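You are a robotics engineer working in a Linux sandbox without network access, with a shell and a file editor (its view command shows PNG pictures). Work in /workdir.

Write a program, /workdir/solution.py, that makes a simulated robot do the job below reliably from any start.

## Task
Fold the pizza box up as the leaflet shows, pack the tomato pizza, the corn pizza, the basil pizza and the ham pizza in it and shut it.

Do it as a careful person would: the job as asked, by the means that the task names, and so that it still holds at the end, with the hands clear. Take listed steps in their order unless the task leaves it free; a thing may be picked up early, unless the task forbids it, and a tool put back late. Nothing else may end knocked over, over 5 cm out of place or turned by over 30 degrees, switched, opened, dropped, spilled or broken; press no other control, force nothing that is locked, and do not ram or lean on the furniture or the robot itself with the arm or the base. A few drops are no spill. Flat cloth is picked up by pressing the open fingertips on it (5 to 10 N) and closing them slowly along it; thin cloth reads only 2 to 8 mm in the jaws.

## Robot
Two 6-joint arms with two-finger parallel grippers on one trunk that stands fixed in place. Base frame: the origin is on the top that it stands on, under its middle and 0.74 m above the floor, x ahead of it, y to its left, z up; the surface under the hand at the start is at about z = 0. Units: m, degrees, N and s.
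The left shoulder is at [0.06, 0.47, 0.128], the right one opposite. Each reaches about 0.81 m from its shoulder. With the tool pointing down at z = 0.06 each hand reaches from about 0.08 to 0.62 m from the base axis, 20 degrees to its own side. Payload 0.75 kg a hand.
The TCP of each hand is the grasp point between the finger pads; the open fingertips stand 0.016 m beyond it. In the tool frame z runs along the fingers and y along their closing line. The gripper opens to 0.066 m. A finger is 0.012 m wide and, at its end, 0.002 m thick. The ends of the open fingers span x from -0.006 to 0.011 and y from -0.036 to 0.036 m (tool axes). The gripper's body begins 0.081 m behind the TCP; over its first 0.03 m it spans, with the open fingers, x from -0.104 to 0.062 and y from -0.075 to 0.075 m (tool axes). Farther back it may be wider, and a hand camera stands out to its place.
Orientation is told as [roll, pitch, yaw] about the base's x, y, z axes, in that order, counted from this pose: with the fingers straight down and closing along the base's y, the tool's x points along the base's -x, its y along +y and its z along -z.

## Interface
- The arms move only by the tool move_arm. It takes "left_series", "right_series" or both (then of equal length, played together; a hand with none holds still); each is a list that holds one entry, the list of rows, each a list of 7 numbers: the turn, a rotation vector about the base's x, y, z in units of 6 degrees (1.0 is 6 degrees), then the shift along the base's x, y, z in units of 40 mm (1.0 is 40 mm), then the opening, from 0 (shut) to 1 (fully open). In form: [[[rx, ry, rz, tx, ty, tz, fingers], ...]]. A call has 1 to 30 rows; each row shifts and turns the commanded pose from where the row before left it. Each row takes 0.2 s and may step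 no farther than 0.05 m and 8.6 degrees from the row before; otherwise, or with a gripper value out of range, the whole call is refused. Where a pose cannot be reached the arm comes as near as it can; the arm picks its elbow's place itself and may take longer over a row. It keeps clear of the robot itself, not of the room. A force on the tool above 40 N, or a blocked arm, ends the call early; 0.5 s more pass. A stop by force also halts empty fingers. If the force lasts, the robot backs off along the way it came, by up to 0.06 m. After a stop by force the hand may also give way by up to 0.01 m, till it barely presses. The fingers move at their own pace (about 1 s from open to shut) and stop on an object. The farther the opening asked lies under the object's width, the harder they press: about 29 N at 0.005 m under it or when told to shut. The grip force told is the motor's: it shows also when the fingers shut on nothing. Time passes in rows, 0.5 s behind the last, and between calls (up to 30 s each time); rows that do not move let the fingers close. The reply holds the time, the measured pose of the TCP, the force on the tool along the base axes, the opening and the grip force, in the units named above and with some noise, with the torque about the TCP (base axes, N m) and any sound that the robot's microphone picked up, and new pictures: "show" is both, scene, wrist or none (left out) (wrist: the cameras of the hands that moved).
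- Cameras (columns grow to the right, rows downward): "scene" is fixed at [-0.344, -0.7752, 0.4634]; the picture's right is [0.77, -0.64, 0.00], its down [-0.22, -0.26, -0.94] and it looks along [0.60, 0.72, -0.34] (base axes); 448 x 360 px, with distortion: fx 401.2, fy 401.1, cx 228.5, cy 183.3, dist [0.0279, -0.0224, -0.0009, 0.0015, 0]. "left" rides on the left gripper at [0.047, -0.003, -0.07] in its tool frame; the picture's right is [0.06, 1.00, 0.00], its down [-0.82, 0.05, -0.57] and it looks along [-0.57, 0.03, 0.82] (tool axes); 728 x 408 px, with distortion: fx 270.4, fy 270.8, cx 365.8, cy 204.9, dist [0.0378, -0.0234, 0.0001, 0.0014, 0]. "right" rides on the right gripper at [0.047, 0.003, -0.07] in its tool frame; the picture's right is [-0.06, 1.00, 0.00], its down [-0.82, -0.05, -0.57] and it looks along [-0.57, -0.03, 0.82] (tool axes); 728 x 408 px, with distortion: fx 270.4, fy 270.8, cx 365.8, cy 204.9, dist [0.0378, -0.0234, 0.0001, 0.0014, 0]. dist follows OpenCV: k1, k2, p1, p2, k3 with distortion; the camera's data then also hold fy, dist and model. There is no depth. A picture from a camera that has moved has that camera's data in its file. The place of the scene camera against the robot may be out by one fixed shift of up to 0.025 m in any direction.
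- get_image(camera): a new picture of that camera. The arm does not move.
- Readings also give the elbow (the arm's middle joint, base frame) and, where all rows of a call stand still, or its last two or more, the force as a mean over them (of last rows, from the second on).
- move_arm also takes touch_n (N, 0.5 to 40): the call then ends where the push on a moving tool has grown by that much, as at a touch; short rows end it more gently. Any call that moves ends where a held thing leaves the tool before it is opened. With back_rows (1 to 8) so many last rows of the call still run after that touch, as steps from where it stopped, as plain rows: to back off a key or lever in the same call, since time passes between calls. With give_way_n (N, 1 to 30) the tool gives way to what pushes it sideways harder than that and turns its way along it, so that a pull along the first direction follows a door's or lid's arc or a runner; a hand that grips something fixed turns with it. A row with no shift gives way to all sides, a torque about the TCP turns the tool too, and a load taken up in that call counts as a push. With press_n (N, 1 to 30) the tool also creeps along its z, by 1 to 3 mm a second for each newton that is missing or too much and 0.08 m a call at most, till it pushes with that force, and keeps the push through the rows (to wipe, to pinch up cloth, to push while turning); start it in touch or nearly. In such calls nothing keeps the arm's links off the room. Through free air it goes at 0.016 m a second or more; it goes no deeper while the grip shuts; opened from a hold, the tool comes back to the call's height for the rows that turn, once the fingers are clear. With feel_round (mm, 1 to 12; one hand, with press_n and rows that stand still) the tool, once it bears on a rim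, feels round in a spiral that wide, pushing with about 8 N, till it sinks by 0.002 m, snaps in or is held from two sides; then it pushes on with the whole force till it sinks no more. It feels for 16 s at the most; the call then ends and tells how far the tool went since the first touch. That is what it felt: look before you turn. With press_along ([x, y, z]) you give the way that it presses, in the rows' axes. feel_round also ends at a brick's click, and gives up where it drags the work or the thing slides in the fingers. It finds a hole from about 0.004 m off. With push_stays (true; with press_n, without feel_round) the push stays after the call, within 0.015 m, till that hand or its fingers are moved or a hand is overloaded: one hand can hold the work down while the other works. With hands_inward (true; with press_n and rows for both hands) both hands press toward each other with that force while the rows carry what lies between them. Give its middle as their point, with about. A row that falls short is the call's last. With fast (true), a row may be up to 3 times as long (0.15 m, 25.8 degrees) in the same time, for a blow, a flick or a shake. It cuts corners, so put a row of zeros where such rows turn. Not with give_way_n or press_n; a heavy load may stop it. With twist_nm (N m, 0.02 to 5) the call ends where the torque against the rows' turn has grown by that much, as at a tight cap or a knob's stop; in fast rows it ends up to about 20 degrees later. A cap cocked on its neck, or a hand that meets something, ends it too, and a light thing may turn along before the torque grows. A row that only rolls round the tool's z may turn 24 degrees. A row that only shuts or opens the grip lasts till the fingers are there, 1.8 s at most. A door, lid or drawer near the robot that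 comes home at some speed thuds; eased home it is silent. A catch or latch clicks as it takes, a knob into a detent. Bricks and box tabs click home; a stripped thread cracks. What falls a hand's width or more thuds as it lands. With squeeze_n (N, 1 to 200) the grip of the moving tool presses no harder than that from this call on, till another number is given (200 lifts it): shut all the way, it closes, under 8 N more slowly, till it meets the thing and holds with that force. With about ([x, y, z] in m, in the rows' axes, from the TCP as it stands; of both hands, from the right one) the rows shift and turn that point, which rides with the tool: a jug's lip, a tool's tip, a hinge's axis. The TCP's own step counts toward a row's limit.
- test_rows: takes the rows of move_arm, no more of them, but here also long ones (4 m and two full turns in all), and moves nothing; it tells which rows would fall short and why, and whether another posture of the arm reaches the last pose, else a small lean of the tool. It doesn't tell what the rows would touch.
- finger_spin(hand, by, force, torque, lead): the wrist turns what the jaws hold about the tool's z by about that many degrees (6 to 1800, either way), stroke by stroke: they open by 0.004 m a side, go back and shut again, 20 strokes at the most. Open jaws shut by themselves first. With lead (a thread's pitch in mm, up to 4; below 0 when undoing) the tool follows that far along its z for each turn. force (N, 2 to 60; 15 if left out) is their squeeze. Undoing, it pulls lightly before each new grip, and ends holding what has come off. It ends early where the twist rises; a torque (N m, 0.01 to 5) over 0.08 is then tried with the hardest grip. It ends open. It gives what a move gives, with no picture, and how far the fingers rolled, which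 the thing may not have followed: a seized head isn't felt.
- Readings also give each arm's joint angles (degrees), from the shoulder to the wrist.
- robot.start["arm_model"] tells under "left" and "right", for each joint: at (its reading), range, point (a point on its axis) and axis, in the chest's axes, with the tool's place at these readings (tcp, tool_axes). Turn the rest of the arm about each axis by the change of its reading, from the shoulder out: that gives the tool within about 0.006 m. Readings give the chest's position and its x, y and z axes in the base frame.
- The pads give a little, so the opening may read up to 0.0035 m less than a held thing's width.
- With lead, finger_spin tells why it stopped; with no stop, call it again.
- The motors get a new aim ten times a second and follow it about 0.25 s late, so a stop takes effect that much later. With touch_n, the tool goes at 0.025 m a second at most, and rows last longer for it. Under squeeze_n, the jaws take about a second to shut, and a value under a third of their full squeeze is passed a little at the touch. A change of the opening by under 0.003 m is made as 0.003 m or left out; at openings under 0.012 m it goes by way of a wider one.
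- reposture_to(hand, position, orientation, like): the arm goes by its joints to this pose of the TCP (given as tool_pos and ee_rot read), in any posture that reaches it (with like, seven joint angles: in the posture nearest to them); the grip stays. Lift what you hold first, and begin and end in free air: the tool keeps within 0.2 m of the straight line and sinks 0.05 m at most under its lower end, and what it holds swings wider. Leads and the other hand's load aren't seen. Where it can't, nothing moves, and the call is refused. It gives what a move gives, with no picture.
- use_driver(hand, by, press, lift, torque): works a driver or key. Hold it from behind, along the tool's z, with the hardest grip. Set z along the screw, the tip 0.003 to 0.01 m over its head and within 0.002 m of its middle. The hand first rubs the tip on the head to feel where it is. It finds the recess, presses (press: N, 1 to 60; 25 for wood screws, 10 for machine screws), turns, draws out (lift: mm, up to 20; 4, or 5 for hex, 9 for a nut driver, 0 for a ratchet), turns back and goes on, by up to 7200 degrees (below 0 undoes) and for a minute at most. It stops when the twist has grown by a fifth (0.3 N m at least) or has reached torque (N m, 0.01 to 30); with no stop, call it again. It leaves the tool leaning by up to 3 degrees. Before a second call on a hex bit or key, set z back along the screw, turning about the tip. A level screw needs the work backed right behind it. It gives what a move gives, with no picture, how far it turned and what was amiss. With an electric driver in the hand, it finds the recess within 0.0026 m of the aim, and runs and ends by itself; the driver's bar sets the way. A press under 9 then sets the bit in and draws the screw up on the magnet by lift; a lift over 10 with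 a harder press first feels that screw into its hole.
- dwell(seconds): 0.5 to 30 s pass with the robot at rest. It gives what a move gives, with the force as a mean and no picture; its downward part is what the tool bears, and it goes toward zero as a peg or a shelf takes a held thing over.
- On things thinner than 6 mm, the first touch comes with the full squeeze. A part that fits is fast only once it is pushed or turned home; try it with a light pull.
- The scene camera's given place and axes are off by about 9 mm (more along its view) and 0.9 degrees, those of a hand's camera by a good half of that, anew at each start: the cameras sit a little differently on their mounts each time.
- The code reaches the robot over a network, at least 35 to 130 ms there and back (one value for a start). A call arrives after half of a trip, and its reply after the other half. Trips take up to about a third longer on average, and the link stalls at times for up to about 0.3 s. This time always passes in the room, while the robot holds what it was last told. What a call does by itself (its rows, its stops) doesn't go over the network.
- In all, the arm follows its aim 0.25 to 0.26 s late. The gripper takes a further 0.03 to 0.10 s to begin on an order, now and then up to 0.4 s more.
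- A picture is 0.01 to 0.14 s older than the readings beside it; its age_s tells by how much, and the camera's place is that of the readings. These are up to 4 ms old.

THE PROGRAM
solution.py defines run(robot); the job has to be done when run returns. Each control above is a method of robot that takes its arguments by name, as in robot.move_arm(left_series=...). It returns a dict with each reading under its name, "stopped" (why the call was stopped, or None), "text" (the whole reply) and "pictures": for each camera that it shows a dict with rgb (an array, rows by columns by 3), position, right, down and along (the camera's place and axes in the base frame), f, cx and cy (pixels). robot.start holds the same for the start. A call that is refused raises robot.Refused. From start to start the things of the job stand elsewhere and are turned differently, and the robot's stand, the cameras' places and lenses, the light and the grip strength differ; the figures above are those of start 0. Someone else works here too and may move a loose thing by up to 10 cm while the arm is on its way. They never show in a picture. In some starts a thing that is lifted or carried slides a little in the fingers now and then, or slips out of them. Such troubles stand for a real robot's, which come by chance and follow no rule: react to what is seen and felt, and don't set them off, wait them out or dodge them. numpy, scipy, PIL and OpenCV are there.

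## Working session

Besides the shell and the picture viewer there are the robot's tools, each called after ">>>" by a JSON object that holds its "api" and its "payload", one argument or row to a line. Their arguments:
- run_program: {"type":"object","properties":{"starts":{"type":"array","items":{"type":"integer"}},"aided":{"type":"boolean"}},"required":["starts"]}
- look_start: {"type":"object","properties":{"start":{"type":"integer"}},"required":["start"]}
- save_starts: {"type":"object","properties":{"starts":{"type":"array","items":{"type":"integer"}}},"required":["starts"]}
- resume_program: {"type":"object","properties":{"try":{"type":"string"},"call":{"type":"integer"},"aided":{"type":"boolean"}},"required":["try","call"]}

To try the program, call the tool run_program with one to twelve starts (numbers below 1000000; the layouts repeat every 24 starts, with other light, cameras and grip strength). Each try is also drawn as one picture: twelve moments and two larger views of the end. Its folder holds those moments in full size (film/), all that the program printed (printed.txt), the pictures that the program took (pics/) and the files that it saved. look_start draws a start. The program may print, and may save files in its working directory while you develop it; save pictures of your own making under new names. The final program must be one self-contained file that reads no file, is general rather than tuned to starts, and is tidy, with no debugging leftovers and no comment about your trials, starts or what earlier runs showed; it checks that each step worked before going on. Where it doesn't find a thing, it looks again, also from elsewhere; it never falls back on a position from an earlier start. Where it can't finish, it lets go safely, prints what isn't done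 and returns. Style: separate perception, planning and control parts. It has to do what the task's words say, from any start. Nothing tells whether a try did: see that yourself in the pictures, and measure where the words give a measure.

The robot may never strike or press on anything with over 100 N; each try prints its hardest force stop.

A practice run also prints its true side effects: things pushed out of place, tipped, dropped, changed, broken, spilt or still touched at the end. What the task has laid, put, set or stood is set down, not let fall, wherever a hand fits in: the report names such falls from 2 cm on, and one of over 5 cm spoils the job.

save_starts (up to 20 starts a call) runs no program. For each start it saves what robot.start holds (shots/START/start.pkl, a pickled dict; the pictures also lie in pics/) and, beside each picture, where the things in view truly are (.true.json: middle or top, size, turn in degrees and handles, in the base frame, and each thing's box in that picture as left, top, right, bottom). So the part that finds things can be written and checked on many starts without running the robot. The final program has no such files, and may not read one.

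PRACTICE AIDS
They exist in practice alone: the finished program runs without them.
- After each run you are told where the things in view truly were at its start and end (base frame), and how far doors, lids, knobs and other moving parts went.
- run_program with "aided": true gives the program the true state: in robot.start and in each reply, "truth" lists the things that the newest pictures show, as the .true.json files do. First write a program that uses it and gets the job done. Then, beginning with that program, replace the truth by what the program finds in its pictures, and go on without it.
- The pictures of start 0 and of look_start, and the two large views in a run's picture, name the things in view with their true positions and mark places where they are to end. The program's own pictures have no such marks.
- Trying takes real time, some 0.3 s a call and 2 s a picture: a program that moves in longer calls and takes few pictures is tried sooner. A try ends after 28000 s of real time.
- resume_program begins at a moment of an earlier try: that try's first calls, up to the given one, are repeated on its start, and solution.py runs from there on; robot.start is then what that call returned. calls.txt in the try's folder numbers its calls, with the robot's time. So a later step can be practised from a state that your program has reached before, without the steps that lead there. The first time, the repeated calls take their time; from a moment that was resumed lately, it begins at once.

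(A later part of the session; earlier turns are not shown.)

```bash
cd /workdir; ls; wc -l src/*.py *.py old/* old/src/* 2>/dev/null; cat src/a_geometry.py
```

```text
__pycache__
dev.py
exp.py
lib0.py
main.py
mont.py
old
pics
runs
shots
solution.py
src
start0
tmp
vis0.py
    139 src/a_geometry.py
    105 src/a_model.py
    253 src/b_perception.py
    215 src/d_control.py
    103 dev.py
    249 exp.py
     52 lib0.py
     12 main.py
     11 mont.py
     15 solution.py
     85 vis0.py
    103 old/dev.py
    249 old/exp.py
      0 old/src
    130 old/src/a_geometry.py
    105 old/src/a_model.py
    253 old/src/b_perception.py
    183 old/src/d_control.py
   2262 total
import re

import cv2
import numpy as np
from scipy.optimize import least_squares

MM = 0.001
UP = np.array([0.0, 0.0, 1.0])


# =============================================================== geometry and arm model

def unit(v):
    v = np.asarray(v, float)
    return v / np.linalg.norm(v, axis=-1, keepdims=True)


def rot(vec):
    """Rotation matrix of a rotation vector."""
    return cv2.Rodrigues(np.asarray(vec, float))[0]


def rotvec(mat):
    """Rotation vector of a rotation matrix, exact for small angles too."""
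    v = np.array([mat[2, 1] - mat[1, 2], mat[0, 2] - mat[2, 0], mat[1, 0] - mat[0, 1]]) / 2
    sine, cosine = np.linalg.norm(v), (np.trace(mat) - 1) / 2
    if sine < 1e-6:
        return v if cosine > 0 else cv2.Rodrigues(mat)[0].ravel()
    return v * np.arctan2(sine, cosine) / sine


def turn(axis, degrees):
    return rot(unit(axis) * np.radians(degrees))


def nearest_rotation(mat):
    u, _, vt = np.linalg.svd(np.asarray(mat, float))
    return u @ vt


def from_rpy(rpy):
    """Tool axes (as columns) of a roll, pitch, yaw reading."""
    return (turn(UP, rpy[2]) @ turn([0, 1, 0], rpy[1]) @ turn([1, 0, 0], rpy[0])
            @ np.diag([-1.0, 1.0, -1.0]))


def to_rpy(axes):
    m = axes @ np.diag([-1.0, 1.0, -1.0])
    return np.degrees([np.arctan2(m[2, 1], m[2, 2]), -np.arcsin(m[2, 0]), np.arctan2(m[1, 0], m[0, 0])])


def tool_axes(fingers, camera_side):
    """Tool axes with the fingers along one direction and the camera toward another."""
    z = unit(fingers)
    x = unit(np.asarray(camera_side, float) - z * np.dot(camera_side, z))
    return np.column_stack([x, np.cross(z, x), z])


class Unfinished(Exception):
    """A step that cannot be completed."""


class ArmModel:
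    """Kinematics of one arm, with the corrections that the pictures have shown."""

    JOINTS = [0, 1, 3, 4, 5, 6]
    TIP = np.array([4.0, 0.0, 16.0]) * MM       # middle of the fingertips from the TCP, tool axes
    LINK_MASS = np.array([0.8, 0.32, 0.41, 0.11, 0.65])

    def __init__(self, model, chest):
        self.zero = np.radians(model["at"])[self.JOINTS]
        self.limits = np.radians(model["range"])[self.JOINTS]
        self.points = np.array(model["point"])[self.JOINTS] + chest
        self.axes = unit(np.array(model["axis"])[self.JOINTS])
        self.tcp = np.array(model["tcp"]) + chest
        self.tcp_axes = nearest_rotation(np.array(model["tool_axes"]).T)
        self.shoulder = self.points[1]
        self.correction = np.zeros(12)          # joint offsets, tip shift, tip turn

    def chain(self, q):
        """TCP, tool axes, joint axes and joint points as the motors would read them."""
        m, t, axes, points = np.eye(3), np.zeros(3), [], []
        for axis, point, angle in zip(self.axes, self.points, q - self.zero):
            axes.append(m @ axis)
            points.append(m @ point + t)
            step = rot(axis * angle)
            t = t + m @ (point - step @ point)
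            m = m @ step
        return m @ self.tcp + t, m @ self.tcp_axes, np.array(axes), np.array(points)

    def solve(self, position, axes, q):
        """Joint angles near q for a TCP pose, and whether they reach it."""
        q = np.array(q, float)
        for _ in range(40):
            p, m, ax, pt = self.chain(q)
            miss = np.r_[position - p, 0.2 * rotvec(axes @ m.T)]
            if np.abs(miss).max() < 1e-5:
                return q, True
            jac = np.r_[np.cross(ax, p - pt).T, 0.2 * ax.T]
            step = np.linalg.solve(jac.T @ jac + 1e-6 * np.eye(6), jac.T @ miss)
            step *= min(1.0, 0.4 / np.abs(step).max())
            q = np.clip(q + step, self.limits[:, 0] + 0.04, self.limits[:, 1] - 0.04)
        return q, False

    def tip(self, q, correction=None):
        """True pose of the fingertips' middle at the joint readings q."""
        c = self.correction if correction is None else correction
        p, m, _, _ = self.chain(q + c[:6])
        return p + m @ (self.TIP + c[6:9]), m @ rot(c[9:])

    def reach(self, position, axes, q):
        """Joint readings at which the fingertips truly have this pose."""
        c = self.correction
        m = axes @ rot(-c[9:])
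        q, ok = self.solve(position - m @ (self.TIP + c[6:9]), m, q + c[:6])
        return q - c[:6], ok

    def posture(self, position, axes):
        """Joint readings for a pose of the fingertips, with the elbow up and the wrist not flipped."""
        heading = np.arctan2(*(position - 0.2 * axes[:, 2] - self.shoulder)[1::-1])
        for roll in (0, 2, -2):
            q, ok = self.reach(position, axes, np.array([heading, -0.1, 1.8, 0, 1.3, roll]))
            if ok and q[4] > 0:
                return q
        raise Unfinished(f"no posture reaches {position.round(3)}")

    def weight_torque(self, q):
        p, m, ax, pt = self.chain(q)
        centres = np.vstack([(pt[1:4] + pt[2:5]) / 2, pt[5], p - 0.11 * m[:, 2] - 0.01 * m[:, 0]])
        torque = np.zeros(6)
        for j in range(1, 6):
            lever = self.LINK_MASS[j - 1:] @ (centres[j - 1:] - pt[j])
            torque[j] = np.cross(lever, -9.81 * UP) @ ax[j]
        return torque

    def force_torque(self, q, force, lever):
        """Joint torques that make a point, lever along the closing line, push with this force."""
        p, m, ax, pt = self.chain(q)
        return np.cross(ax, p + m @ (self.TIP + [0, lever, 0]) - pt) @ force
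```

```bash
cd /workdir; cat src/a_model.py src/b_perception.py
```

```text
# =============================================================== the box's model

def box_panels():
    """name: (parent, crease's middle, outward direction, convex outline) of the flat blank, in mm.

    The box's frame has x away from the robot's mast, y toward the lid and z up."""
    both = lambda half: half + [(-x, y) for x, y in half[::-1]]
    panels = {
        "base": (None, (0, 0), (1, 0), both([(86.5, -91.5), (86.5, 91.5)])),
        "front wall": ("base", (0, -91.5), (0, -1), both([(87, -141.5), (87, -91.5)])),
        "wall top": ("front wall", (0, -141.5), (0, -1), both([(84, -148.5), (84, -141.5)])),
        "inner wall": ("wall top", (0, -148.5), (0, -1), both([(81, -198), (84, -148.5)])),
        "back wall": ("base", (0, 91.5), (0, 1), both([(87, 91.5), (87, 141.5)])),
        "lid": ("back wall", (0, 141.5), (0, 1), both([(82, 141.5), (82, 314.7)])),
        "lid flap": ("lid", (0, 314.7), (0, 1), both([(77.5, 314.7), (65.5, 356.5)])),
    }
    for side, s in (("near", -1), ("far", 1)):
        mirrored = lambda outline: [(s * x, y) for x, y in outline]
        panels[f"{side} wall"] = ("base", (s * 86.5, 0), (s, 0),
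                                  mirrored([(86.5, -88), (136.5, -88), (136.5, 88), (86.5, 88)]))
        panels[f"{side} front ear"] = (f"{side} wall", (s * 112, -88), (0, -1), mirrored(
            [(89.5, -88), (89.5, -149), (124.5, -149), (134.5, -129), (134.5, -88)]))
        panels[f"{side} back ear"] = (f"{side} wall", (s * 112, 88), (0, 1), mirrored(
            [(89.5, 88), (134.5, 88), (134.5, 125), (125, 144.5), (89.5, 144.5)]))
        panels[f"{side} wing"] = ("lid", (s * 82, 230), (s, 0), mirrored(
            [(82, 146), (96, 152), (110, 166), (123.7, 192), (123.7, 292), (82, 308)]))
    return panels


def edge_samples(panels, card):
    """Points on both faces' outlines of all panels: panel number, flat place and direction."""
    samples = []
    for number, (_, _, _, outline) in enumerate(panels.values()):
        corners = np.array(outline, float) * MM
        for a, b in zip(corners, np.roll(corners, -1, 0)):
            length = np.linalg.norm(b - a)
            for s in np.arange(3 * MM, length - 2 * MM, 4 * MM):
                point = a + (b - a) * s / length
                on_tab = point[1] < -197 * MM and 28 * MM < abs(point[0]) < 67 * MM
                samples += [(number, [*point, z], [*unit(b - a), 0]) for z in (0, card) if not on_tab]
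    return [np.array(column) for column in zip(*samples)]


class Box:
    """The blank as the leaflet draws it."""

    CARD = 3 * MM
    PANELS = box_panels()
    NAMES = list(PANELS)
    EDGE_PANEL, EDGE_POINT, EDGE_ALONG = edge_samples(PANELS, CARD)


def box_frame(place):
    """Origin and axes of the box from its middle and the heading of its lid."""
    x, y, heading = place
    toward_lid = np.array([np.cos(heading), np.sin(heading), 0.0])
    across = np.cross(toward_lid, UP)
    return np.array([x, y, 0.0]), np.column_stack([across * np.sign(across[0]), toward_lid, UP])


def panel_poses(angles, frame):
    """For each panel the matrix and shift that take its flat points to the base frame."""
    mats, shifts = [], []
    for (parent, middle, outward, _), angle in zip(Box.PANELS.values(), angles):
        if parent is None:
            shift, mat = frame
        else:
            k = Box.NAMES.index(parent)
            hinge = np.array([middle[0] * MM, middle[1] * MM, Box.CARD / 2])
            fold = rot(np.array([outward[1], -outward[0], 0]) * angle)
            mat, shift = mats[k] @ fold, shifts[k] + mats[k] @ (hinge - fold @ hinge)
        mats.append(mat)
        shifts.append(shift)
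    return np.array(mats), np.array(shifts)


def carried(poses, panel, flat):
    return np.einsum("nij,nj->ni", poses[0][panel], flat) + poses[1][panel]


def borne_by(name):
    """Marks the panel of this name and those that hang on it."""
    marks = np.zeros(len(Box.NAMES), bool)
    for k, (panel, (parent, *_)) in enumerate(Box.PANELS.items()):
        marks[k] = panel == name or (parent is not None and marks[Box.NAMES.index(parent)])
    return marks


def box_covers(poses, eye, points, which=None):
    """Whether the rays from the eye through the points meet the card (of the marked panels)."""
    covered = np.zeros(len(points), bool)
    for k, (mat, shift, (_, _, _, outline)) in enumerate(zip(*poses, Box.PANELS.values())):
        if which is not None and not which[k]:
            continue
        start, rays = (eye - shift) @ mat, (points - eye) @ mat
        corners = np.array(outline) * MM
        inward = (np.roll(corners, -1, 0) - corners)[:, ::-1] * [-1, 1]
        inward *= np.sign(((corners.mean(0) - corners) * inward).sum(1))[:, None]
        for z in np.linspace(0, Box.CARD, 3):
            far = (z - start[2]) / (rays[:, 2] + 1e-12)
            hit = start[:2] + rays[:, :2] * far[:, None]
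            covered |= (far > 0) & (hit @ inward.T >= (corners * inward).sum(1)).all(1)
    return covered


# =============================================================== perception

class View:
    """A picture with the lens and the pose of its camera (axes: right, down, along as columns)."""

    def __init__(self, picture):
        self.rgb = np.asarray(picture["rgb"])
        self.position = np.array(picture["position"], float)
        self.axes = nearest_rotation(np.column_stack([picture[k] for k in ("right", "down", "along")]))
        self.focal = np.array([picture["f"], picture.get("fy", picture["f"])], float)
        self.centre = np.array([picture["cx"], picture["cy"]], float)
        self.dist = np.array(picture.get("dist", np.zeros(5)), float)
        self.soft = cv2.GaussianBlur(self.rgb.astype(np.float32), (0, 0), 0.7)

    def at(self, position, axes):
        view = object.__new__(View)
        vars(view).update(vars(self), position=position, axes=axes)
        return view

    def nudged(self, change):
        """The view turned by change[:3] about its own place and shifted by change[3:]."""
        return self.at(self.position + change[3:], rot(change[:3]) @ self.axes)

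    def project(self, points):
        local = (points - self.position) @ self.axes
        depth = np.maximum(local[..., 2], 1e-3)
        x, y = local[..., 0] / depth, local[..., 1] / depth
        k1, k2, p1, p2, k3 = self.dist
        r2 = np.minimum(x * x + y * y, 3.0)
        gain = 1 + r2 * (k1 + r2 * (k2 + r2 * k3))
        u = x * gain + 2 * p1 * x * y + p2 * (r2 + 2 * x * x)
        v = y * gain + p1 * (r2 + 2 * y * y) + 2 * p2 * x * y
        pixels = np.stack([u, v], -1) * self.focal + self.centre
        return np.where(((r2 < 3.0) & (depth > 5e-3))[..., None], pixels, -1e4)

    def rays(self, pixels):
        """Directions of the rays through pixels, scaled to a depth of one."""
        matrix = np.array([[self.focal[0], 0, self.centre[0]], [0, self.focal[1], self.centre[1]], [0, 0, 1]])
        flat = cv2.undistortPoints(np.asarray(pixels, float).reshape(-1, 1, 2), matrix, self.dist)[:, 0]
        return np.column_stack([flat, np.ones(len(flat))]) @ self.axes.T

    def sample(self, pixels, image=None):
        pixels = pixels.astype(np.float32)
        return cv2.remap(self.soft if image is None else image, pixels[..., 0], pixels[..., 1],
                         cv2.INTER_LINEAR, borderValue=(np.nan,) * 3)

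    def across(self, points, along, outward):
        """Pixels of edge points, and the unit normals of their edges in the picture."""
        pixels = self.project(points)
        tangent = self.project(points + 0.2 * MM * along) - pixels
        normal = tangent[:, ::-1] * [-1, 1] / (np.linalg.norm(tangent, axis=1, keepdims=True) + 1e-12)
        side = ((self.project(points + 0.2 * MM * outward) - pixels) * normal).sum(1)
        return pixels, normal * np.where(side < 0, -1, 1)[:, None]


def peak_offsets(strength, offsets):
    """Sub-pixel place and height of the highest peak in each row."""
    strength = np.clip(np.nan_to_num(strength), 0, None)
    near = np.abs(offsets[None] - offsets[strength.argmax(1)][:, None]) <= 1.5
    weight = near * strength ** 2
    return (weight * offsets).sum(1) / (weight.sum(1) + 1e-12), strength.max(1)


# Outline of a finger as its own camera sees it: from the tip's middle, tool axes, fingers shut.
FINGER_EDGE = np.array([[12.53, 16.77, -40], [4.93, 0.1, -1.6], [-4.93, -0.25, -2.4], [-19.04, 3.67, -40]]) * MM


def fit_mount(shots):
    """Pose of a hand's camera from the fingertips, out of [(view in tip axes, opening)]."""
    points, along = [], []
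    for k, (first, last, count) in enumerate(((0.3, 0.95, 14), (0.25, 0.75, 6), (0.05, 0.7, 14))):
        edge = FINGER_EDGE[k + 1] - FINGER_EDGE[k]
        points += [FINGER_EDGE[k] + share * edge for share in np.linspace(first, last, count)]
        along += [unit(edge)] * count
    points, along, change = np.array(points), np.array(along), np.zeros(6)
    outward = np.array([[1, 0, 1]] * 14 + [[0, -1, 0]] * 6 + [[0, -1, 0]] * 14, float)
    for reach in (35, 25, 15, 8, 4, 3, 3):
        found = []
        for view, opening in shots:
            for side in (1, -1):
                flip = np.array([1, side, 1])
                edge = (points + [0, opening / 2, 0]) * flip
                pixels, normal = view.nudged(change).across(edge, along * flip, outward * flip)
                offsets = np.arange(-reach, reach + 0.1, 0.25)
                red = view.sample(pixels[:, None] + normal[:, None] * offsets[:, None])[..., 0]
                shift, height = peak_offsets((red[:, 4:] - red[:, :-4]) * (red[:, :-4] < 110), offsets[2:-2])
                keep = height > 6
                found.append((view, edge[keep], (pixels + normal * shift[:, None])[keep], normal[keep]))

        def misses(x):
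            return np.concatenate([((v.nudged(x).project(p) - t) * n).sum(1) for v, p, t, n in found]
                                  + [x / np.array([20, 20, 20, 12, 12, 12]) / MM])
        change = least_squares(misses, change, loss="soft_l1", f_scale=0.5, x_scale=MM).x
    view = shots[0][0].nudged(change)
    return (view.position, view.axes), np.mean(np.abs(misses(change)[:-6]) < 0.8)


def brownness(rgb):
    return (rgb[..., 0] - rgb[..., 2]) / (rgb.sum(-1) + 12)


def card_map(view):
    """1 where the picture shows card, -1 where it shows something pale, 0 where it is too dark to tell."""
    brown, light = brownness(view.soft), view.soft.mean(-1)
    return ((brown > 0.11) & (light > 40)).astype(np.float32) - ((brown < 0.08) & (light > 85))


def scan_crease(view, frame, angles, name, believed, doubt):
    """The angle of one crease at which its panels cover the most card and the least table."""
    k, moving, angles = Box.NAMES.index(name), borne_by(name), angles.copy()
    marks = card_map(view)[::3, ::3]
    rows, columns = np.nonzero(marks)
    points, marks = view.position + view.rays(np.column_stack([columns, rows]) * 3), marks[rows, columns]
    poses = panel_poses(angles, frame)
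    hinge = carried(poses, [k], np.array([[*Box.PANELS[name][1], 0]]) * MM)[0] - view.position
    near = np.linalg.norm(np.cross(unit(points - view.position), hinge), axis=1) < 0.26
    keep = near & ~box_covers(poses, view.position, points, ~moving)
    trials, scores = np.radians(np.arange(0, 150, 3.0)), []
    for angles[k] in trials:
        scores.append(marks[keep][box_covers(panel_poses(angles, frame), view.position, points[keep], moving)].sum())
    scores = np.array(scores) - 12 * np.log1p(((trials - believed) / doubt) ** 2)
    return trials[scores.argmax()]


def box_edges(view, frame, angles):
    """Samples of the box's silhouette: panel, flat place, pixel and outward normal in the picture."""
    poses = panel_poses(angles, frame)
    panel, flat, along = Box.EDGE_PANEL, Box.EDGE_POINT, Box.EDGE_ALONG
    points = carried(poses, panel, flat)
    tangent = np.einsum("nij,nj->ni", poses[0][panel], along)
    sight = points - view.position
    sideways = np.cross(tangent, unit(sight))
    height, width = view.rgb.shape[:2]
    pixels = view.project(points)
    keep = ((np.linalg.norm(sideways, axis=1) > 0.2) & (pixels > 4).all(1) & (pixels < [width - 5, height - 5]).all(1))
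    panel, flat, points, tangent, sideways = (a[keep] for a in (panel, flat, points, tangent, sideways))
    sideways = unit(sideways)
    covered = lambda mm: box_covers(poses, view.position, points + sideways * mm * MM)
    left, right = covered(0.3), covered(-0.3)
    sideways *= np.where(left, -1, 1)[:, None]
    keep = (left != right) & ~covered(1.5) & ~covered(4.0)
    return (panel[keep], flat[keep], *view.across(points[keep], tangent[keep], sideways[keep]))


def edge_strength(view, pixels, normal, reach):
    """How much each offset along the normals looks like a step from card to table."""
    offsets = np.arange(-reach - 4, reach + 4.1, 0.5)
    rgb = view.sample(pixels[:, None] + normal[:, None] * offsets[:, None])
    brown, light = brownness(rgb), rgb.mean(-1)
    good = (brown[:, :-12] > 0.11) & (brown[:, 12:] < 0.08) & (light[:, 12:] > 70) & (light[:, :-12] > 40)
    return np.nan_to_num((brown[:, 4:-8] - brown[:, 8:-4]) * good), offsets[6:-6]


class World:
    """Kalman filter over both arms' corrections, the box's place and its creases' angles."""

    ARM_DOUBT = np.r_[np.radians([1.0, 0.6, 0.6, 3.0, 1.5, 1.5]), [0.7 * MM] * 3, np.radians([0.4] * 3)]
    VIEW_DOUBT = np.r_[np.radians([0.15] * 3), [0.6 * MM] * 3]
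    SLOTS = {"left": slice(0, 12), "right": slice(12, 24)}
    PLACE = slice(24, 27)
    CREASES = slice(27, None)

    def __init__(self, hands):
        self.models = {name: hand.model for name, hand in hands.items()}
        self.state = np.zeros(27 + len(Box.NAMES))
        self.doubt = np.diag(np.r_[self.ARM_DOUBT, self.ARM_DOUBT, np.full(3 + len(Box.NAMES), 1e-4)] ** 2)

    def frame(self):
        return box_frame(self.state[self.PLACE])

    def angle(self, name):
        return float(np.degrees(self.state[27 + Box.NAMES.index(name)]))

    def expect(self, name, degrees, doubt):
        """Sets what a crease is believed to stand at."""
        k = 27 + Box.NAMES.index(name)
        self.doubt[k, :] = self.doubt[:, k] = 0
        self.state[k], self.doubt[k, k] = np.radians(degrees), np.radians(doubt) ** 2

    def loosen(self, shift, degrees):
        """The box may have moved by this much."""
        self.doubt[self.PLACE, self.PLACE] += np.diag([shift, shift, np.radians(degrees)]) ** 2

    def camera(self, hand, state):
        """Pose of a hand's camera, carried along as if the box stood at the present estimate."""
        position, axes = hand.model.tip(hand.q, state[self.SLOTS[hand.name]])
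        position, axes = position + axes @ hand.mount[0], axes @ hand.mount[1]
        back = rot(UP * (self.state[26] - state[26]))
        return back @ (position - [*state[24:26], 0]) + [*self.state[24:26], 0], back @ axes

    def view(self, hand, picture):
        return View(picture).at(*self.camera(hand, self.state))

    def observe(self, hand, picture, reach=20):
        """Updates the state from one picture; returns for each panel how many samples fit and how many are due."""
        view = self.view(hand, picture)
        doubts = np.sqrt(np.diag(self.doubt)[self.CREASES])
        unsure = [name for name, doubt in zip(Box.NAMES, doubts) if doubt > np.radians(6)]
        start = np.zeros(6 + len(Box.NAMES))
        if unsure:
            fit = self.fit(hand, view, start, (reach, 10, 5), np.any([borne_by(name) for name in unsure], 0))
            if fit is None:
                return None
            start, reach = fit[0], 10
            for name in unsure:
                k = Box.NAMES.index(name)
                angle = scan_crease(view.nudged(start[:6]), self.frame(), self.state[self.CREASES], name,
                                    self.state[27 + k], doubts[k])
                self.expect(name, np.degrees(angle), np.degrees(doubts[k]))
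        fit = self.fit(hand, view, start, (reach, reach / 2, 5, 3, 3))
        if fit is None:
            return None
        change, link, prior, seen, counts = fit
        gain = self.doubt @ link.T @ prior
        self.state = self.state + gain @ change
        self.doubt = self.doubt - gain @ (np.linalg.inv(prior) - np.linalg.inv(prior + seen)) @ gain.T
        for name, model in self.models.items():
            model.correction = self.state[self.SLOTS[name]].copy()
        return counts

    def fit(self, hand, view, change, reaches, skipped=None):
        """The change of the view and of the creases that lays the box's silhouette on the picture's."""
        frame, angles = self.frame(), self.state[self.CREASES]
        link = np.zeros((len(change), len(self.state)))
        link[6:, self.CREASES] = np.eye(len(angles))
        for k in range(27):
            position, axes = self.camera(hand, self.state + 1e-5 * np.eye(len(self.state))[k])
            link[:6, k] = np.r_[rotvec(axes @ view.axes.T), position - view.position] / 1e-5
        prior = np.linalg.inv(link @ self.doubt @ link.T + np.diag(np.r_[self.VIEW_DOUBT, 0 * angles] ** 2))
        for reach in reaches:
            due, flat, pixels, normal = box_edges(view.nudged(change[:6]), frame, angles + change[6:])
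            if len(due) < 12:
                return None
            shift, height = peak_offsets(*edge_strength(view, pixels, normal, reach))
            ok = (height > 0.03) & (True if skipped is None else ~skipped[due])
            if ok.sum() < 12:
                return None
            panel, flat, target, normal = due[ok], flat[ok], (pixels + normal * shift[:, None])[ok], normal[ok]

            def misses(x):
                points = carried(panel_poses(angles + x[6:], frame), panel, flat)
                return ((view.nudged(x[:6]).project(points) - target) * normal).sum(1)
            miss = misses(change)
            jac = np.column_stack([(misses(change + 1e-5 * e) - miss) / 1e-5 for e in np.eye(len(change))])
            for k in range(5):
                weight = 0.7 / (1 + (miss / (reach if k < 2 else max(0.5, reach / 8))) ** 2)
                seen = jac.T @ (jac * weight[:, None])
                change = change - np.linalg.solve(seen + prior, jac.T @ (weight * miss) + prior @ change)
                miss = misses(change)
        count = lambda panels: np.bincount(panels, minlength=len(angles))
        return change, link, prior, seen, (count(panel[np.abs(miss) < 1.5]), count(due))
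```

```bash
cd /workdir; cat src/d_control.py; cat solution.py | tail -80
```

```text
# =============================================================== control

class Aim:
    """A place for the fingertips: pose, opening, and a push that acts lever along the closing line."""

    def __init__(self, position, axes, opening, push=(0, 0, 0), lever=0.0):
        self.position = np.array(position, float)
        self.axes = axes
        self.opening = opening
        self.push = np.array(push, float)
        self.lever = lever

    @property
    def firm(self):
        return np.linalg.norm(self.push) >= 3

    def but(self, **changes):
        return Aim(**{**vars(self), **changes})

    def shifted(self, shift):
        return self.but(position=self.position + shift)

    def toward(self, other, share):
        mix = lambda a, b: a + (b - a) * share
        return Aim(mix(self.position, other.position), rot(rotvec(other.axes @ self.axes.T) * share) @ self.axes,
                   mix(self.opening, other.opening), mix(self.push, other.push), mix(self.lever, other.lever))


class Hand:
    """One arm: its readings, its commanded pose, and the feed-forward for its soft joints."""

    FULL = 0.066
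    PLAY = np.radians([0.37, 0.55, 0.47, 0.2, 0.17, 0.33])       # lag that friction causes
    SAG = np.radians([0.0, 0.15, 0.14, 1.0, 0.5, 0.0])          # per N m of the arm's weight
    MOST_BIAS = np.radians([1.5, 1.2, 1.2, 3.0, 2.5, 2.0])
    STIFFNESS = np.array([135.0, 245.0, 228.0, 50.0, 95.0, 25.0])

    def __init__(self, name, start):
        self.name = name
        self.model = ArmModel(start["arm_model"][name], np.array(start["chest position"]))
        self.mount = None
        self.bias = np.zeros(6)
        self.lean = np.zeros(6)
        self.read(start)
        self.commanded = self.model.chain(self.q)[:2]
        self.was_halted = True
        self.accept_pose()

    def read(self, reply):
        get = lambda key: np.array(reply[f"{self.name}_{key}"], float)
        coarse = np.radians(get("joint angles"))[ArmModel.JOINTS]
        self.q, ok = self.model.solve(get("tool_pos"), from_rpy(get("ee_rot")), coarse)
        if not ok or np.abs(self.q - coarse).max() > 0.01:
            self.q = coarse
        self.opening = float(get("gripper_width"))
        self.force = get("wrist_force")
        self.grip = float(get("finger_force"))

    def pose(self):
        return self.model.tip(self.q)

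    def accept_pose(self):
        """Takes the place where the hand stands as its aim."""
        self.aim = Aim(*self.pose(), self.opening)
        self.aim_q = self.q.copy()

    def tips(self, toward):
        """The two fingertips, the one that lies toward this direction last."""
        position, axes = self.pose()
        half = axes[:, 1] * np.sign(axes[:, 1] @ toward) * self.opening / 2
        return position - half, position + half

    def miss(self):
        return self.pose()[0] - self.aim.position

    def recalibrated(self):
        """Restates the aim after the arm's corrections have changed."""
        position, axes = self.model.tip(self.aim_q)
        self.aim = self.aim.but(position=position, axes=axes)

    def halted(self):
        """After a stop the robot holds the hand where it stands."""
        self.was_halted = True
        self.commanded = self.model.chain(self.q - self.SAG * self.model.weight_torque(self.q))[:2]

    def learn(self, share=1.0):
        """Puts what the joints miss into the feed-forward; a joint that has to turn back takes up its play."""
        miss = self.aim_q - self.q
        self.bias = np.clip(self.bias + share * miss, -self.MOST_BIAS, self.MOST_BIAS)
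        self.lean = np.where(np.abs(miss) > np.radians(0.08), np.sign(miss), self.lean)

    def strain(self, q, aim):
        """How far the joints' command must lie ahead for the aim's push."""
        return self.model.force_torque(q, aim.push, aim.lever) / self.STIFFNESS

    def rows(self, aims):
        """Rows of move_arm for a series of close aims; advances the commanded pose.

        In free air a joint keeps its lag; against something firm it lags only while it turns."""
        rows, q, lean, (position, axes) = [], self.aim_q, self.lean, self.commanded
        for aim in aims:
            new_q, ok = self.model.reach(aim.position, aim.axes, q)
            if not ok:
                raise Unfinished(f"the {self.name} hand cannot reach {aim.position.round(3)}")
            kept = 0.0 if aim.firm else lean
            lean, q = np.clip(kept + (new_q - q) / np.radians(0.15), -1, 1), new_q
            ahead = self.PLAY * lean - self.SAG * self.model.weight_torque(q) + self.bias + self.strain(q, aim)
            p, m, _, _ = self.model.chain(q + ahead)
            spin, shift = np.degrees(rotvec(m @ axes.T)), p - position
            spin *= min(1.0, 8.5 / (np.linalg.norm(spin) + 1e-9))
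            shift *= min(1.0, 0.049 / (np.linalg.norm(shift) + 1e-9))
            position, axes = position + shift, rot(np.radians(spin)) @ axes
            rows.append([*map(float, spin / 6), *map(float, shift / 0.04),
                         float(np.clip(aim.opening / self.FULL, 0, 1))])
        return rows, (aims[-1], q, lean, (position, axes))

    def commit(self, state):
        self.aim, self.aim_q, self.lean, self.commanded = state


def spaced(start, aims, step, degrees):
    """The way through the aims, cut into rows no longer than step and degrees."""
    series = []
    for aim in aims:
        far = max(np.linalg.norm(aim.position - start.position) / step,
                  np.degrees(np.linalg.norm(rotvec(aim.axes @ start.axes.T))) / degrees,
                  abs(aim.opening - start.opening) / 0.015,
                  np.linalg.norm(aim.push - start.push) / 3)
        count = max(1, int(np.ceil(far - 1e-6)))
        series += [start.toward(aim, (k + 1) / count) for k in range(count)]
        start = aim
    return series


class Arms:
    """Moves the hands and takes their pictures."""

    def __init__(self, robot):
        self.robot = robot
        self.hands = {name: Hand(name, robot.start) for name in ("left", "right")}
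        self.clicks = 0

    def call(self, control, **arguments):
        """Calls a control of the robot and takes in its readings."""
        try:
            reply = getattr(self.robot, control)(**arguments)
        except self.robot.Refused as refusal:
            raise Unfinished(f"{control} was refused: {refusal}") from refusal
        for hand in self.hands.values():
            hand.read(reply)
        self.clicks += reply["text"].count("click")
        return reply

    def restart(self, hand):
        """Commands a hand in free air to where it stands, which makes its commanded pose known."""
        position, axes = hand.model.chain(hand.q)[:2]
        self.call("reposture_to", hand=hand.name, position=[float(v) for v in position],
                  orientation=[float(v) for v in to_rpy(axes)],
                  like=[float(v) for v in np.insert(np.degrees(hand.q), 2, 0)])
        hand.commanded, hand.was_halted = (position, axes), False
        hand.bias[:] = 0
        hand.accept_pose()

    def move(self, ways, step=0.03, degrees=6.5, **options):
        """Takes each hand of {hand: [aims]} through its aims, the hands together."""
        series = {hand: spaced(hand.aim, aims, step, degrees) for hand, aims in ways.items()}
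        count, first = max(len(aims) + aims[-1].firm for aims in series.values()), 0
        while first < count:
            parts = {hand: (aims + aims[-1:] * count)[first:min(first + 30, count)] for hand, aims in series.items()}
            rows = {f"{hand.name}_series": [hand.rows(aims)[0]] for hand, aims in parts.items()}
            stopped = self.call("move_arm", **rows, **options)["stopped"] or ""
            row = re.search(r"row (\d+)", stopped)
            done = int(row[1]) if row else 30
            for hand, aims in parts.items():
                hand.commit(hand.rows(aims[:max(done, 1)])[1])
            for hand in self.hands.values() if stopped else ():
                hand.halted()
                series.setdefault(hand, [hand.aim])
            if stopped and "left the tool" not in stopped:
                raise Unfinished(stopped)
            first += max(done - bool(stopped), 1)

    def go(self, hand, *aims, **options):
        self.move({hand: list(aims)}, **options)

    def travel(self, hand, goal, height):
        """Takes a hand through free air: up to this height, across with the wrist unwinding, and down."""
        raised = lambda aim: aim.but(push=(0, 0, 0)).shifted(UP * max(0, height - aim.position[2]))
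        if hand.was_halted:
            self.go(hand, raised(hand.aim))
            self.restart(hand)
        start, end = raised(hand.aim), raised(goal)
        first, last = hand.model.reach(start.position, start.axes, hand.aim_q)[0], hand.model.posture(end.position, end.axes)
        count = int(np.ceil(np.abs(last - first).max() / np.radians(20)))
        across = [start.toward(end, share).but(axes=hand.model.tip(first + (last - first) * share)[1])
                  for share in np.linspace(0, 1, count + 1)[1:-1]]
        self.go(hand, start, *across, end, goal)

    def settle(self, hand, within=1.0 * MM, tries=3):
        """Corrects a hand in free air by its readings."""
        for _ in range(tries):
            turned = np.linalg.norm(rotvec(hand.pose()[1] @ hand.aim.axes.T))
            near = np.linalg.norm(hand.miss()) < within and turned < np.radians(0.5)
            hand.learn()
            if near:
                break
            self.go(hand, hand.aim)

    def dwell(self, seconds):
        self.call("dwell", seconds=seconds)

    def picture(self, name):
        return self.call("get_image", camera=name)["pictures"][name]
import sys; sys.path.insert(0,'/workdir')
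from dev import *
def run(robot):
    A=Arms(robot); out={'truth':robot.start.get('truth'),'shots':[]}
    def shot(h,tag):
        r=A.call('get_image',camera=h.name); out['shots'].append((tag,pickle.dumps(h),r['pictures'][h.name],r.get('truth')))
    for h in A.hands.values():
        sg=1 if h.name=='left' else -1; home=Aim([.2,.26*sg,.2],from_rpy([0,20,-65*sg]),.033)
        A.travel(h,home,.2); A.go(h,home); shot(h,'half'); A.go(h,home.but(opening=.066)); A.go(h,h.aim); shot(h,'open')
    for h in A.hands.values():
        sg=1 if h.name=='left' else -1
        A.travel(h,Aim([.14,.3*sg,.17],tool_axes([0,.15*sg,-1],[0,sg,0]),.066),.17); shot(h,'board')
        A.travel(h,Aim([.19,.17*sg,.13],tool_axes([0,0,-1],[0,sg,0]),.066),.17); shot(h,'box')
        A.travel(h,Aim([.24,.36*sg,.25],tool_axes([0,0,-1],[-.3,sg,0]),.066),.17)
    pickle.dump(out,open('data.pkl','wb'))
```

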